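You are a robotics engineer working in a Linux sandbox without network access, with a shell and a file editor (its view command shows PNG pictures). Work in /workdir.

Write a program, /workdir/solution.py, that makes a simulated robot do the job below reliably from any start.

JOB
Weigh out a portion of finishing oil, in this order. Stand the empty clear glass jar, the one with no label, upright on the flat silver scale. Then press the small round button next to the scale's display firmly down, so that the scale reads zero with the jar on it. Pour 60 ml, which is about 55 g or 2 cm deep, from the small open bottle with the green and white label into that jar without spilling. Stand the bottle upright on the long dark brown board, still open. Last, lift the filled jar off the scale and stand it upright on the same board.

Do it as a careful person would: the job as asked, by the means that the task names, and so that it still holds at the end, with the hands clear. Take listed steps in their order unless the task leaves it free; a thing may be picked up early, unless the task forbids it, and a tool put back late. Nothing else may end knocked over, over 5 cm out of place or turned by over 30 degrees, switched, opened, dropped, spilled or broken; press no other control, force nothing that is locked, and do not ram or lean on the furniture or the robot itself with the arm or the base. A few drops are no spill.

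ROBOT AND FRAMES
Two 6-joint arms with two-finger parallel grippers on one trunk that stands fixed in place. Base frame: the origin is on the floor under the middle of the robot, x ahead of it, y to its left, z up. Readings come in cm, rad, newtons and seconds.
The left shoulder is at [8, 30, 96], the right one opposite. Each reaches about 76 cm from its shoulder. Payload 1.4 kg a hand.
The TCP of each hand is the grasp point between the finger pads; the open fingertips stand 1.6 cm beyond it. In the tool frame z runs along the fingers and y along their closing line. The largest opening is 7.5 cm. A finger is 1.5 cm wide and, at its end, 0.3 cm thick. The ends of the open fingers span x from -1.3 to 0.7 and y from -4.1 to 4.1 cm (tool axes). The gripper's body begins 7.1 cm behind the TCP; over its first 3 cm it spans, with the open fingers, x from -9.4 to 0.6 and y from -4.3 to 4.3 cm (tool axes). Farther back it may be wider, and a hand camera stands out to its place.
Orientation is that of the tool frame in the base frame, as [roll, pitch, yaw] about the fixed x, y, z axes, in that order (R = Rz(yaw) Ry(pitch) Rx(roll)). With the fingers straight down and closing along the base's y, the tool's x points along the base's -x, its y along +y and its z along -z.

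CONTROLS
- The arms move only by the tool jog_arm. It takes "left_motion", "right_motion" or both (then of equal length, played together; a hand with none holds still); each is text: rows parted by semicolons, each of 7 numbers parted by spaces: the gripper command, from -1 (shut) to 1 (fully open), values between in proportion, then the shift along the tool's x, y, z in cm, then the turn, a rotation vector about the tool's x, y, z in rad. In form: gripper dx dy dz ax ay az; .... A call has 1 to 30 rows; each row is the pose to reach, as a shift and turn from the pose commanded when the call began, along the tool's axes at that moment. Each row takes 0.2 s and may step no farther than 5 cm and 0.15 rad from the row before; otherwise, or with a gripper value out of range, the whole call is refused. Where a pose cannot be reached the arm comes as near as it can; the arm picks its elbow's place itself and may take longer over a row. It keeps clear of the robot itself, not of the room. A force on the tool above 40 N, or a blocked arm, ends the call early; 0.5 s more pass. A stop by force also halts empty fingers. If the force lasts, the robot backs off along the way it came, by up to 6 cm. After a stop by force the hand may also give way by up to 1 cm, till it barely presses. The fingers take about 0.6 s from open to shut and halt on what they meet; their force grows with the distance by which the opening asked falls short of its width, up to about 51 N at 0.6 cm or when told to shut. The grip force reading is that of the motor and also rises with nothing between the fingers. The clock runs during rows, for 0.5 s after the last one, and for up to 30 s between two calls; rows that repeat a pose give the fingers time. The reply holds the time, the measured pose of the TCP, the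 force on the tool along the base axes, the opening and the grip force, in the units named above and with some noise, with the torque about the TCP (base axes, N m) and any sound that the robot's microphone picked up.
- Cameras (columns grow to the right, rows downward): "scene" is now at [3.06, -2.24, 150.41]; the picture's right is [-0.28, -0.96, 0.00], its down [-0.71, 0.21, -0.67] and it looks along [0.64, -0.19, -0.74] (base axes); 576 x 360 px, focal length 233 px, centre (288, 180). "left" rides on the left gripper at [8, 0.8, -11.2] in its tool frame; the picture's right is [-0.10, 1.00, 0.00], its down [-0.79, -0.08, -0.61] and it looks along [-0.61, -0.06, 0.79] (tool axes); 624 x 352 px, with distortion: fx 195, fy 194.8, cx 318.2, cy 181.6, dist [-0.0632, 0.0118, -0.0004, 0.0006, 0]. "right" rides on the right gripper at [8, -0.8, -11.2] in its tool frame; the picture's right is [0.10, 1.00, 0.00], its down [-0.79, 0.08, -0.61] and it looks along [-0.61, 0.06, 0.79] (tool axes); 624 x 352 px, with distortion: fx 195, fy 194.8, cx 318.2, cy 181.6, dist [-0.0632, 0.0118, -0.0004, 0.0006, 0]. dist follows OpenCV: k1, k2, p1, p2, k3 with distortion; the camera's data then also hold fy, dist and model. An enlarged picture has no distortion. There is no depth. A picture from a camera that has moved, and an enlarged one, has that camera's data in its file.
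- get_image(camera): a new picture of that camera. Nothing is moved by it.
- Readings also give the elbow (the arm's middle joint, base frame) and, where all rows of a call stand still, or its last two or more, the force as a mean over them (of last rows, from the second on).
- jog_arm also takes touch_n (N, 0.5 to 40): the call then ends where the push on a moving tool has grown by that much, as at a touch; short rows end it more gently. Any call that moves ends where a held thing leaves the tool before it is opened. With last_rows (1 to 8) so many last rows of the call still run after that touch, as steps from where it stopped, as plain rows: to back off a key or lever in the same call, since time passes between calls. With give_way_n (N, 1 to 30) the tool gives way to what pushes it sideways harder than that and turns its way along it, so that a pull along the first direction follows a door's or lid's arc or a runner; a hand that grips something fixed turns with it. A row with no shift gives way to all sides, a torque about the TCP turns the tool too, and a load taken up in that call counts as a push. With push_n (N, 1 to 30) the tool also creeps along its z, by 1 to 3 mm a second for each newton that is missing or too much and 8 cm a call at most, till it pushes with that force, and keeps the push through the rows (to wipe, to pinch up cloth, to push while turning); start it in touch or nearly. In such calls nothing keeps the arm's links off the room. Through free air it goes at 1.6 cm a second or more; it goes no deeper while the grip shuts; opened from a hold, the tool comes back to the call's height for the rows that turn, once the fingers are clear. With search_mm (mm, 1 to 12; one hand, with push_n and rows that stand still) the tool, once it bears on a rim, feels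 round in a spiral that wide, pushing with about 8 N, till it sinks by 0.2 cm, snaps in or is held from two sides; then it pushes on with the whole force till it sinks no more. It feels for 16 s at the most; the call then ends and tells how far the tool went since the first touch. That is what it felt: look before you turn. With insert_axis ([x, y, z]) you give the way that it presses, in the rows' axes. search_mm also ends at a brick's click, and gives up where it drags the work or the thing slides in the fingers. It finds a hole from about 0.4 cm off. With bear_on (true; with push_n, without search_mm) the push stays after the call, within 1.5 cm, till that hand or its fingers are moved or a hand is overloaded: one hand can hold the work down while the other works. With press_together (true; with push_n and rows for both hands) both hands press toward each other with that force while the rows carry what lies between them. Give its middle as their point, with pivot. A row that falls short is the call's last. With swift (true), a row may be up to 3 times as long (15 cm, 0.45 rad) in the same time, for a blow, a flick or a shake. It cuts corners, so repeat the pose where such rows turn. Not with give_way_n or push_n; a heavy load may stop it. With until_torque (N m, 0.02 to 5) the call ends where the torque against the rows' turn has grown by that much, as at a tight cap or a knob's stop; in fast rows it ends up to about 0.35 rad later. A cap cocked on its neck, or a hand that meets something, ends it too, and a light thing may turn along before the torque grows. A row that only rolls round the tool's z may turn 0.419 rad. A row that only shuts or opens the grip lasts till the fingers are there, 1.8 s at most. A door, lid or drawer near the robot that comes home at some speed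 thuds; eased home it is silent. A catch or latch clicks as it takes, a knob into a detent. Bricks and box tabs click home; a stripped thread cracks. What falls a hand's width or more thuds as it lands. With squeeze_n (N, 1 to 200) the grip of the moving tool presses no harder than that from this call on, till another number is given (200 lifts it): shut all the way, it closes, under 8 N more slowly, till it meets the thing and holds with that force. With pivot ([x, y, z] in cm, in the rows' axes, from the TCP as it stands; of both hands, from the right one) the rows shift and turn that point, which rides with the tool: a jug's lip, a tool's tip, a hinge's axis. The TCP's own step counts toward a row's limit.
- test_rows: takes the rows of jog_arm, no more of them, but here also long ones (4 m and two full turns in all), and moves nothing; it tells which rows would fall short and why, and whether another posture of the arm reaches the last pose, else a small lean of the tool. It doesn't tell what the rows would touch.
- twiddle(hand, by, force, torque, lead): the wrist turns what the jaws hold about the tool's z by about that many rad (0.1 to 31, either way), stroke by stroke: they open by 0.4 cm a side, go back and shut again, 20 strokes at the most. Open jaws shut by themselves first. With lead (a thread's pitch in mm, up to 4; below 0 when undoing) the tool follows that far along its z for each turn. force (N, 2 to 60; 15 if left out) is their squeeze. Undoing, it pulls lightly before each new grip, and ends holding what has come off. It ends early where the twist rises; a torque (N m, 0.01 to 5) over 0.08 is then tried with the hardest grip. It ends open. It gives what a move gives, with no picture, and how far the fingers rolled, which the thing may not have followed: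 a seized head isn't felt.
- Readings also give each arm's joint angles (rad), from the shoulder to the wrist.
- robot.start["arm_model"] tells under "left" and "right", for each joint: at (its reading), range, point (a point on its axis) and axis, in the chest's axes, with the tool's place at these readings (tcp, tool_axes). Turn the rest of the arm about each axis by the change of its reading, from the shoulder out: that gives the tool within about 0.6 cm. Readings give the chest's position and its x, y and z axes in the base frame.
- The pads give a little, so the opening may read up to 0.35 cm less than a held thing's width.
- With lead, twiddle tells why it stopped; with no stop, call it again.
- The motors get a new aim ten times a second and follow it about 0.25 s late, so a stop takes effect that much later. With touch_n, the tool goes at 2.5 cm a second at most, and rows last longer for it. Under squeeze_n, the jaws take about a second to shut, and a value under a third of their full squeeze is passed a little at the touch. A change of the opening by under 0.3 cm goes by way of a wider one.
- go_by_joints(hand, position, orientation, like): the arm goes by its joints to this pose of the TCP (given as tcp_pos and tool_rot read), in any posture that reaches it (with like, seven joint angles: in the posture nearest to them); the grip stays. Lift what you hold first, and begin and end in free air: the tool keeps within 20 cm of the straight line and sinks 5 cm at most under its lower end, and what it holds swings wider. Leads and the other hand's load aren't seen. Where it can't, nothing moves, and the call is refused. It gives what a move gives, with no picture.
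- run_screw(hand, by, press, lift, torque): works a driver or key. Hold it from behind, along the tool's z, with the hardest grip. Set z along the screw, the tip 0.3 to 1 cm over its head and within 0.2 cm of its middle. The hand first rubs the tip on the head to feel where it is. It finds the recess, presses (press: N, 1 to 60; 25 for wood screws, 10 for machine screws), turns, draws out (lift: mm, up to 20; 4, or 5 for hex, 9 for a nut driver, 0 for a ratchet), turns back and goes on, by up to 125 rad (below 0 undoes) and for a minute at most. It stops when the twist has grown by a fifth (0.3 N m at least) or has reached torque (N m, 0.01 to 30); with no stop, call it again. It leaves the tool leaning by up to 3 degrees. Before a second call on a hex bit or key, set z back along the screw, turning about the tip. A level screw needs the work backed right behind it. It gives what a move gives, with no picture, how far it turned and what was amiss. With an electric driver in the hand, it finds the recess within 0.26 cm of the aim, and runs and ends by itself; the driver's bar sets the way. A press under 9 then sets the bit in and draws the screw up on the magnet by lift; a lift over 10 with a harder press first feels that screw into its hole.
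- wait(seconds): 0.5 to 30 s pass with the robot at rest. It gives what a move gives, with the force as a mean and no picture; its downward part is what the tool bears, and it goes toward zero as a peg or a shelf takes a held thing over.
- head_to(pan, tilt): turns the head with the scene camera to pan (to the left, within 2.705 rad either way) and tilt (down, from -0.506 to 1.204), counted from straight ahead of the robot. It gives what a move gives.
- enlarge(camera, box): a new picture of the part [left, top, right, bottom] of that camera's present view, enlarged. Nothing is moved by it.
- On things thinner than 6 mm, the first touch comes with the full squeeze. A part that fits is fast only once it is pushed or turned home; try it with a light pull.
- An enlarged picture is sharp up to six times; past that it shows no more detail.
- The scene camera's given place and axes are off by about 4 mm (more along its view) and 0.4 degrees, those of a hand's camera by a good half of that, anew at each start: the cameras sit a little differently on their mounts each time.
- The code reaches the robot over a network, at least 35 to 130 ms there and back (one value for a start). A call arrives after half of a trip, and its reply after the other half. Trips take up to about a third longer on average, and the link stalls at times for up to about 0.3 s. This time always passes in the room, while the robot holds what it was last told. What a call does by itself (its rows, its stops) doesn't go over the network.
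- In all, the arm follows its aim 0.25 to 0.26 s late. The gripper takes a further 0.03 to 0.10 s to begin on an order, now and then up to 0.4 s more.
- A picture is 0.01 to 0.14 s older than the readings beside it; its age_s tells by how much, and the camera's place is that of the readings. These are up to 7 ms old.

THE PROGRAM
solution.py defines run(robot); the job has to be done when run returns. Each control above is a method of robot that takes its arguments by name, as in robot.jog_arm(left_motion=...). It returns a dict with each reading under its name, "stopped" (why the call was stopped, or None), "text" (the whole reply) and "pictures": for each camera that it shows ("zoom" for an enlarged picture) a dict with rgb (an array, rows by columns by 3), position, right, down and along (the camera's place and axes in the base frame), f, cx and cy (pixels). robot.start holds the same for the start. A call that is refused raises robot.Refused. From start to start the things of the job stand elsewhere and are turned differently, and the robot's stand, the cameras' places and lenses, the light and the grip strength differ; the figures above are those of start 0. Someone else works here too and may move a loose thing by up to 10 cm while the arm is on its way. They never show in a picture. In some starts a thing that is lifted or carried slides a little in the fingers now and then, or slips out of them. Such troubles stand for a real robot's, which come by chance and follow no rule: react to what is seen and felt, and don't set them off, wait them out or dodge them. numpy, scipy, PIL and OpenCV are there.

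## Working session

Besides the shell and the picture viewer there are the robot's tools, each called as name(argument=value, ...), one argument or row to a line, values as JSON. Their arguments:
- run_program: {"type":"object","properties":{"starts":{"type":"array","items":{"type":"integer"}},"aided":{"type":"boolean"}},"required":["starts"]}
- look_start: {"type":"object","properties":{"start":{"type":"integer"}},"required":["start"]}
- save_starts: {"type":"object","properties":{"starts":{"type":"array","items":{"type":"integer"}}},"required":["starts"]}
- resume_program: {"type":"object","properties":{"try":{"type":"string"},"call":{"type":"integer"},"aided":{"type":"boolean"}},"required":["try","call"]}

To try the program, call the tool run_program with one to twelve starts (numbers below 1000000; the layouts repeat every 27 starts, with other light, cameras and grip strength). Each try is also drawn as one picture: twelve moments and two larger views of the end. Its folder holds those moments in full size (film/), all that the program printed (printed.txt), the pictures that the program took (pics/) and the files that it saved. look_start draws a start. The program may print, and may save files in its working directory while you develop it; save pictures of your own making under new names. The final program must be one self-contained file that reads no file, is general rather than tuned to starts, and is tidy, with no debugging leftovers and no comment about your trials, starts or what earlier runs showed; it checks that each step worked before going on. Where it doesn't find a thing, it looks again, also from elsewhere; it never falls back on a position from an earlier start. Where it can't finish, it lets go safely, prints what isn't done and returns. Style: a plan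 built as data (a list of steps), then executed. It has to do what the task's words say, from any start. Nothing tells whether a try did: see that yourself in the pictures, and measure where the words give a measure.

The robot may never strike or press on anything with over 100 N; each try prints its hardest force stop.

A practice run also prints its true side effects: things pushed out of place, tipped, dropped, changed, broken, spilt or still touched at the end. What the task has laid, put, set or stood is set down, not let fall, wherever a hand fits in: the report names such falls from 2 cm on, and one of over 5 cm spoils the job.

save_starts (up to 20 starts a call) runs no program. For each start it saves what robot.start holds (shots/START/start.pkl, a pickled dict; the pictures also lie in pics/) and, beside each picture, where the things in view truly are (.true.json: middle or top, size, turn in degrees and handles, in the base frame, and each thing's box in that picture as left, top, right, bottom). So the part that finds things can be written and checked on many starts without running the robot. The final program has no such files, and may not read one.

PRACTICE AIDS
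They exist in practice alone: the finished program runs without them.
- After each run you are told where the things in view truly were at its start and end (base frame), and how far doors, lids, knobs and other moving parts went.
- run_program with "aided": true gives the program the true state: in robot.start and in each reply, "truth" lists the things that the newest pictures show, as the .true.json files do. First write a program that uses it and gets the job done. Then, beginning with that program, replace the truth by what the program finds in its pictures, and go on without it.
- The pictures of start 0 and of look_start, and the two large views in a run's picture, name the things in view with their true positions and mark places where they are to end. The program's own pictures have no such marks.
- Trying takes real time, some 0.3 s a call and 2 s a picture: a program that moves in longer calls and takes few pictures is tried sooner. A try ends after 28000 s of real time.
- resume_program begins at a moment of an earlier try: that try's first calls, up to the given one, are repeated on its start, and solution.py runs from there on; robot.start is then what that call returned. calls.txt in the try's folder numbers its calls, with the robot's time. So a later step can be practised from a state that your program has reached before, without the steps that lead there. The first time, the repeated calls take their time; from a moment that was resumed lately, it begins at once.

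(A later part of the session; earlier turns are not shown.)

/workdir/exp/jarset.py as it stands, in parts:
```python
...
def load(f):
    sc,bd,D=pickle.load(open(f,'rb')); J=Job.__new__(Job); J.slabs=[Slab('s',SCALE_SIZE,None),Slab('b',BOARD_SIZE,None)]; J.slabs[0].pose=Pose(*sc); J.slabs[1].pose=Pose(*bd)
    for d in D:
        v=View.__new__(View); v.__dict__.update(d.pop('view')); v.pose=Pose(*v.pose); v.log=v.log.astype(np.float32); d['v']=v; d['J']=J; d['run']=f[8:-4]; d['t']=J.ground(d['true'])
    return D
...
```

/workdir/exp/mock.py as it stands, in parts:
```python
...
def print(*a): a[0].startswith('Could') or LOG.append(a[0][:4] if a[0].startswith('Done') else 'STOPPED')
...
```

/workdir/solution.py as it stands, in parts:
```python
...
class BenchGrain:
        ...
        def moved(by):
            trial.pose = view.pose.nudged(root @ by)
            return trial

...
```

View /tmp/s18.png

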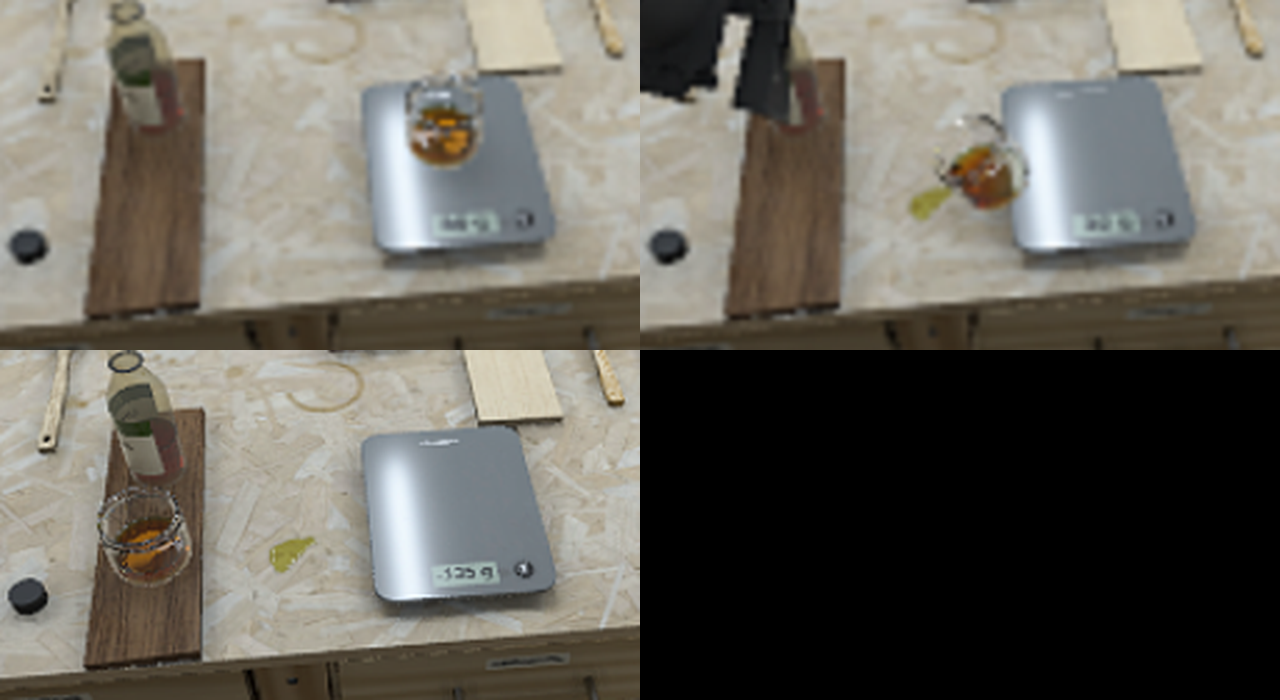

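```bash
cd /workdir && python3 -c "
from PIL import Image, ImageDraw
import glob
o=Image.new('RGB',(1500,4*330))
for k,s in enumerate(range(17,27)):
    f=sorted(glob.glob(f'runs/023_start{s}/film/*.png'))[-1]
    i=Image.open(f).convert('RGB')
    c=i.crop((140,90,470,308)).resize((500,330),Image.LANCZOS)
    ImageDraw.Draw(c).text((4,4),str(s),fill=(255,0,0))
    o.paste(c,(500*(k%3),330*(k//3)))
o.save('/tmp/ends.png')
fs=[f'runs/023_start18/pics/{n}_zoom.png' for n in (338,339,340,341,342,312)]
ims=[Image.open(f).convert('RGB') for f in fs]
print([i.size for i in ims])
o=Image.new('RGB',(1500,800))
for k,i in enumerate(ims):
    i.thumbnail((500,400)); o.paste(i,(500*(k%3),400*(k//3)))
o.save('/tmp/s18z.png')
"; cat runs/023_start18/pics/338_zoom.json
```

```text
[(576, 360), (576, 360), (576, 360), (576, 360), (576, 360), (624, 350)]
{"position": [3.27, -0.8, 150.3], "right": [-0.1005, -0.9949, 0.0], "down": [-0.747, 0.0755, -0.6605], "along": [0.6572, -0.0664, -0.7508], "f": 1213.5, "cx": 665.9, "cy": 155.5, "age_s": 0.025}
```

View /tmp/ends.png

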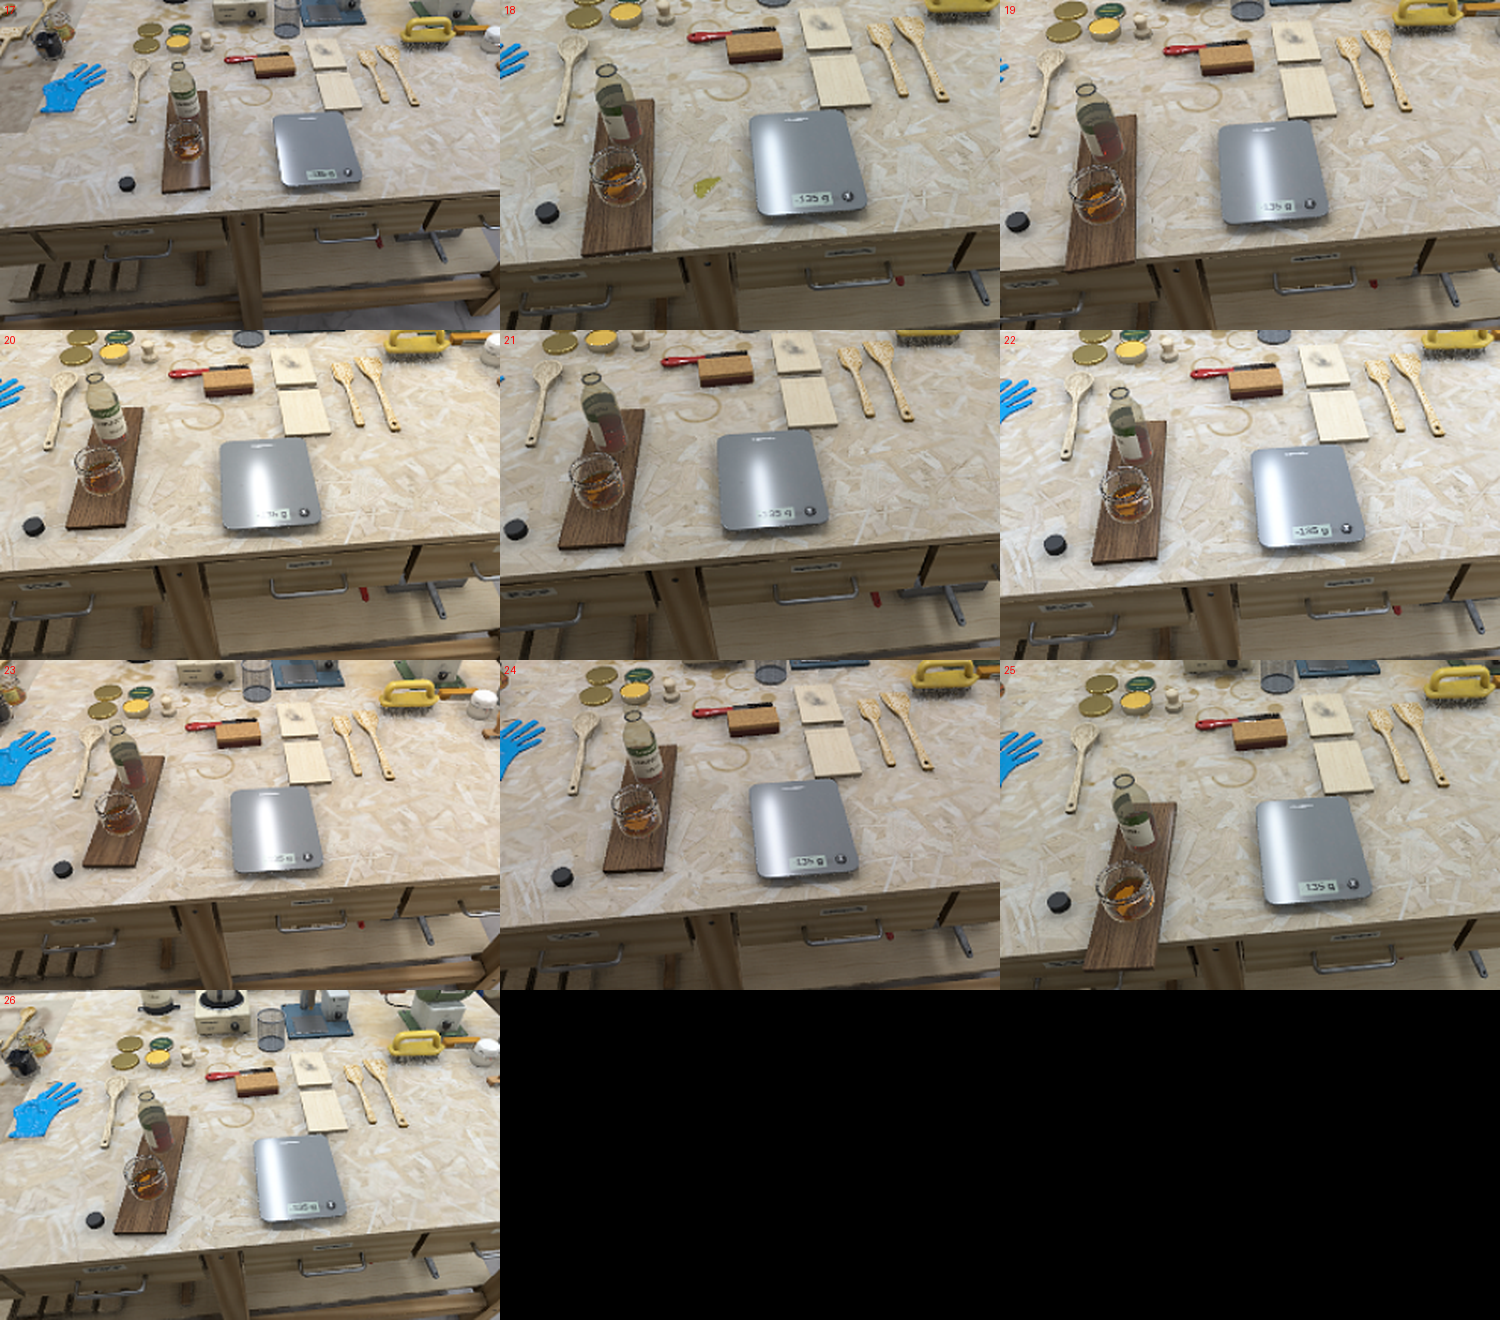

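View /tmp/s18z.png

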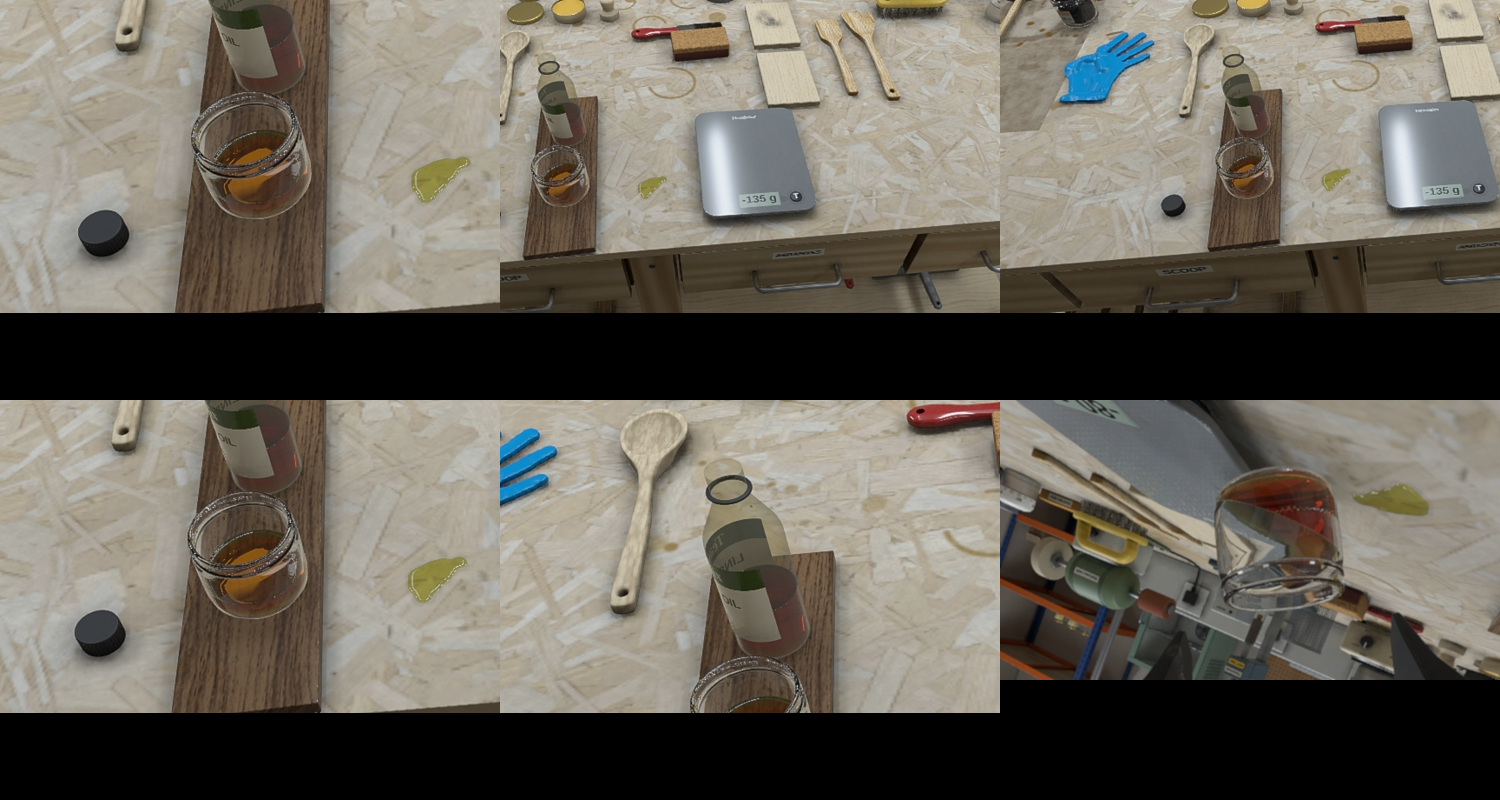

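```bash
cd /workdir && python3 -c "
import json, numpy as np, cv2
from PIL import Image, ImageDraw
p='runs/023_start18/pics/341_zoom'
c=json.load(open(p+'.json')); im=np.array(Image.open(p+'.png').convert('RGB')).astype(int)
m=((im[...,1]-im[...,2])>45); m[:, :450]=0; m[:160]=0; m[250:]=0
m=cv2.morphologyEx(m.astype(np.uint8),cv2.MORPH_CLOSE,np.ones((5,5),np.uint8))
v,u=np.nonzero(m)
d=np.outer((u-c['cx'])/c['f'],c['right'])+np.outer((v-c['cy'])/c['f'],c['down'])+np.array(c['along'])
P=np.array(c['position'])+d*((88-c['position'][2])/d[:,2])[:,None]
xy=P[:,:2].astype(np.float32)
print('puddle', cv2.minAreaRect(xy), 'area cm2', cv2.contourArea(cv2.convexHull(xy)))
import glob
rows=[[f'runs/023_start23/pics/{n}_zoom.png' for n in ('077','081','085','089','090')]]
for s in (19,24):
    rows.append(sorted(glob.glob(f'runs/023_start{s}/film/*.png'))[:5])
o=Image.new('RGB',(2000,780))
for r,fs in enumerate(rows):
    for k,f in enumerate(fs):
        i=Image.open(f).convert('RGB'); i.thumbnail((400,260)); ImageDraw.Draw(i).text((4,14),f[9:],fill=(255,0,0)); o.paste(i,(400*k,260*r))
o.save('/tmp/moved.png')
"; grep -n "no longer where" -B14 -A3 solution.py | head -120
```

```text
puddle ((55.02470397949219, 4.938589096069336), (2.794116735458374, 5.130830764770508), 48.52695846557617) area cm2 10.363097763069618
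841-                raise Trouble(f"the {vessel.name} is not to be seen")
842-            place = vessel.search(view, self.guesses(vessel, self.WORK_AREA))
843-        vessel.place = place
844-
845-    def find_things(self):
846-        for slab in self.slabs:
847-            self.locate_slab(slab)
848-        for vessel in self.vessels:
849-            self.locate(vessel)
850-
851-    def confirm(self, vessel):
852-        """The head has to see the vessel at its known place."""
853-        place = self.glance_at(vessel)
854-        if not place or norm(place.p - vessel.foot) > 0.5:
855:            raise Trouble(f"the {vessel.name} is no longer where it was")
856-        return place
857-
858-    def sight(self, arm, vessel):
--
1042-        self.find_things()
1043-        if self.placed(vessel, slab):
1044-            return
1045-        if vessel is self.jar and slab is self.board and not self.grip_for(vessel, slab):
1046-            self.stand_on("jar", "scale")
1047-        choice = self.grip_for(vessel, slab)
1048-        if not choice:
1049-            raise Trouble(f"no hand can take the {thing} to the {support}")
1050-        self.pick_up(choice[0], vessel, choice[1])
1051-        self.put_on(choice[0], slab)
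1052-
1053-    def put_on(self, arm, slab):
1054-        vessel = arm.held
1055-        if not self.unmoved(slab):
1056:            raise Trouble(f"the {slab.name} is no longer where it was")
1057-        self.set_down(arm, self.spots(vessel, slab))
1058-        self.rest_arms()
1059-        self.locate(vessel)
```

View /tmp/moved.png

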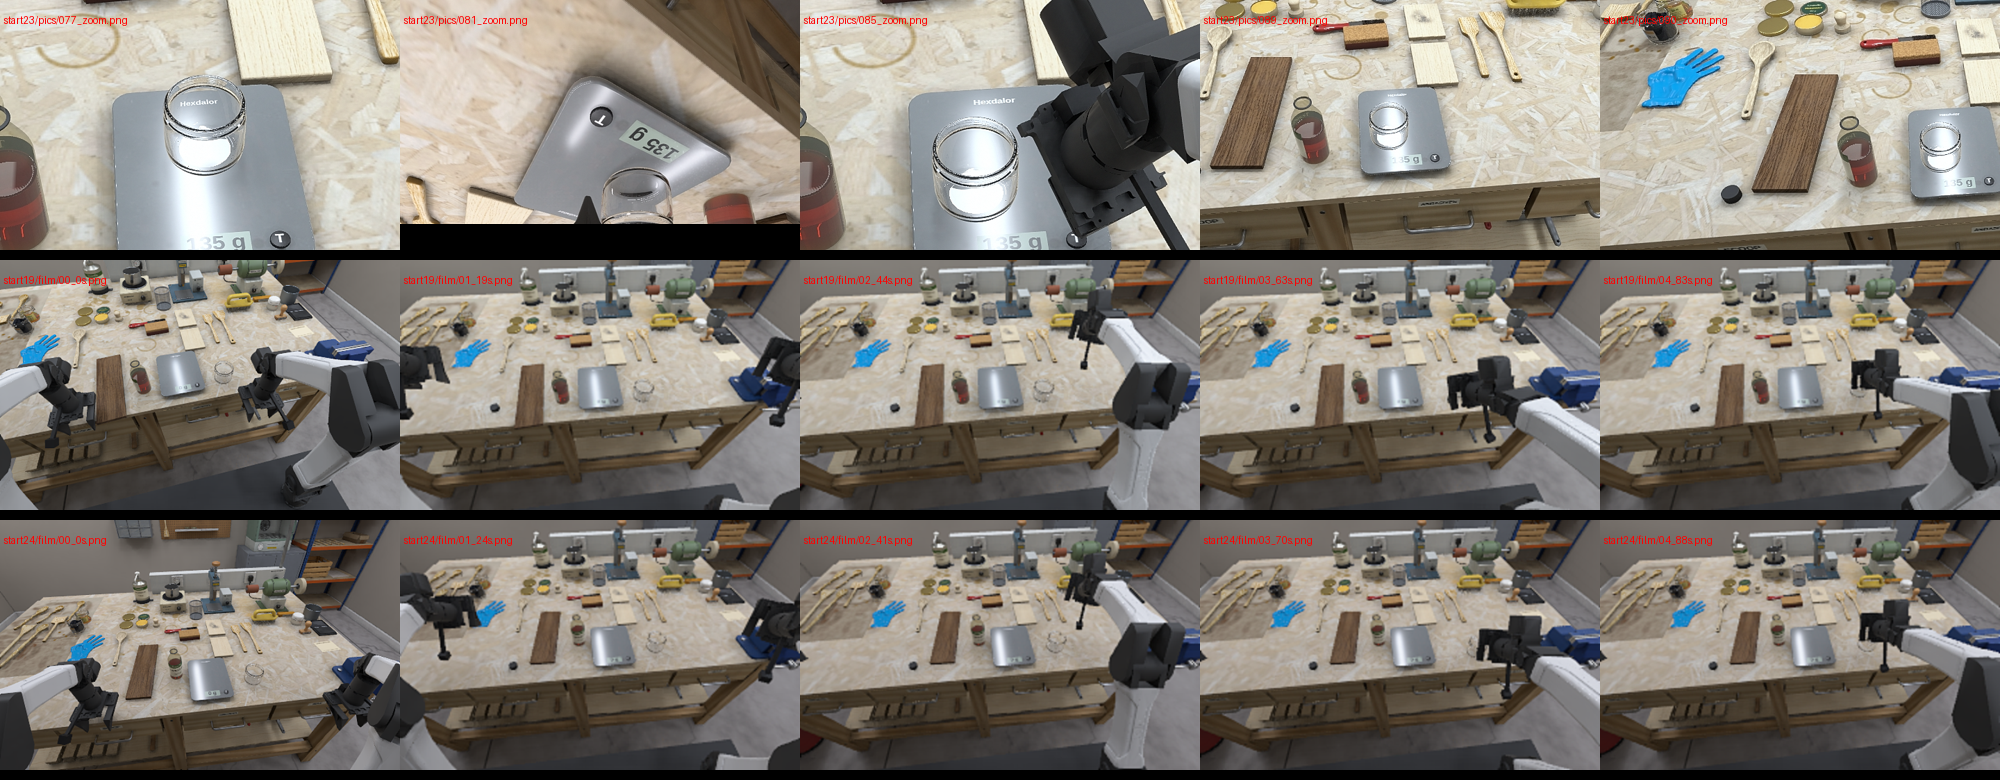

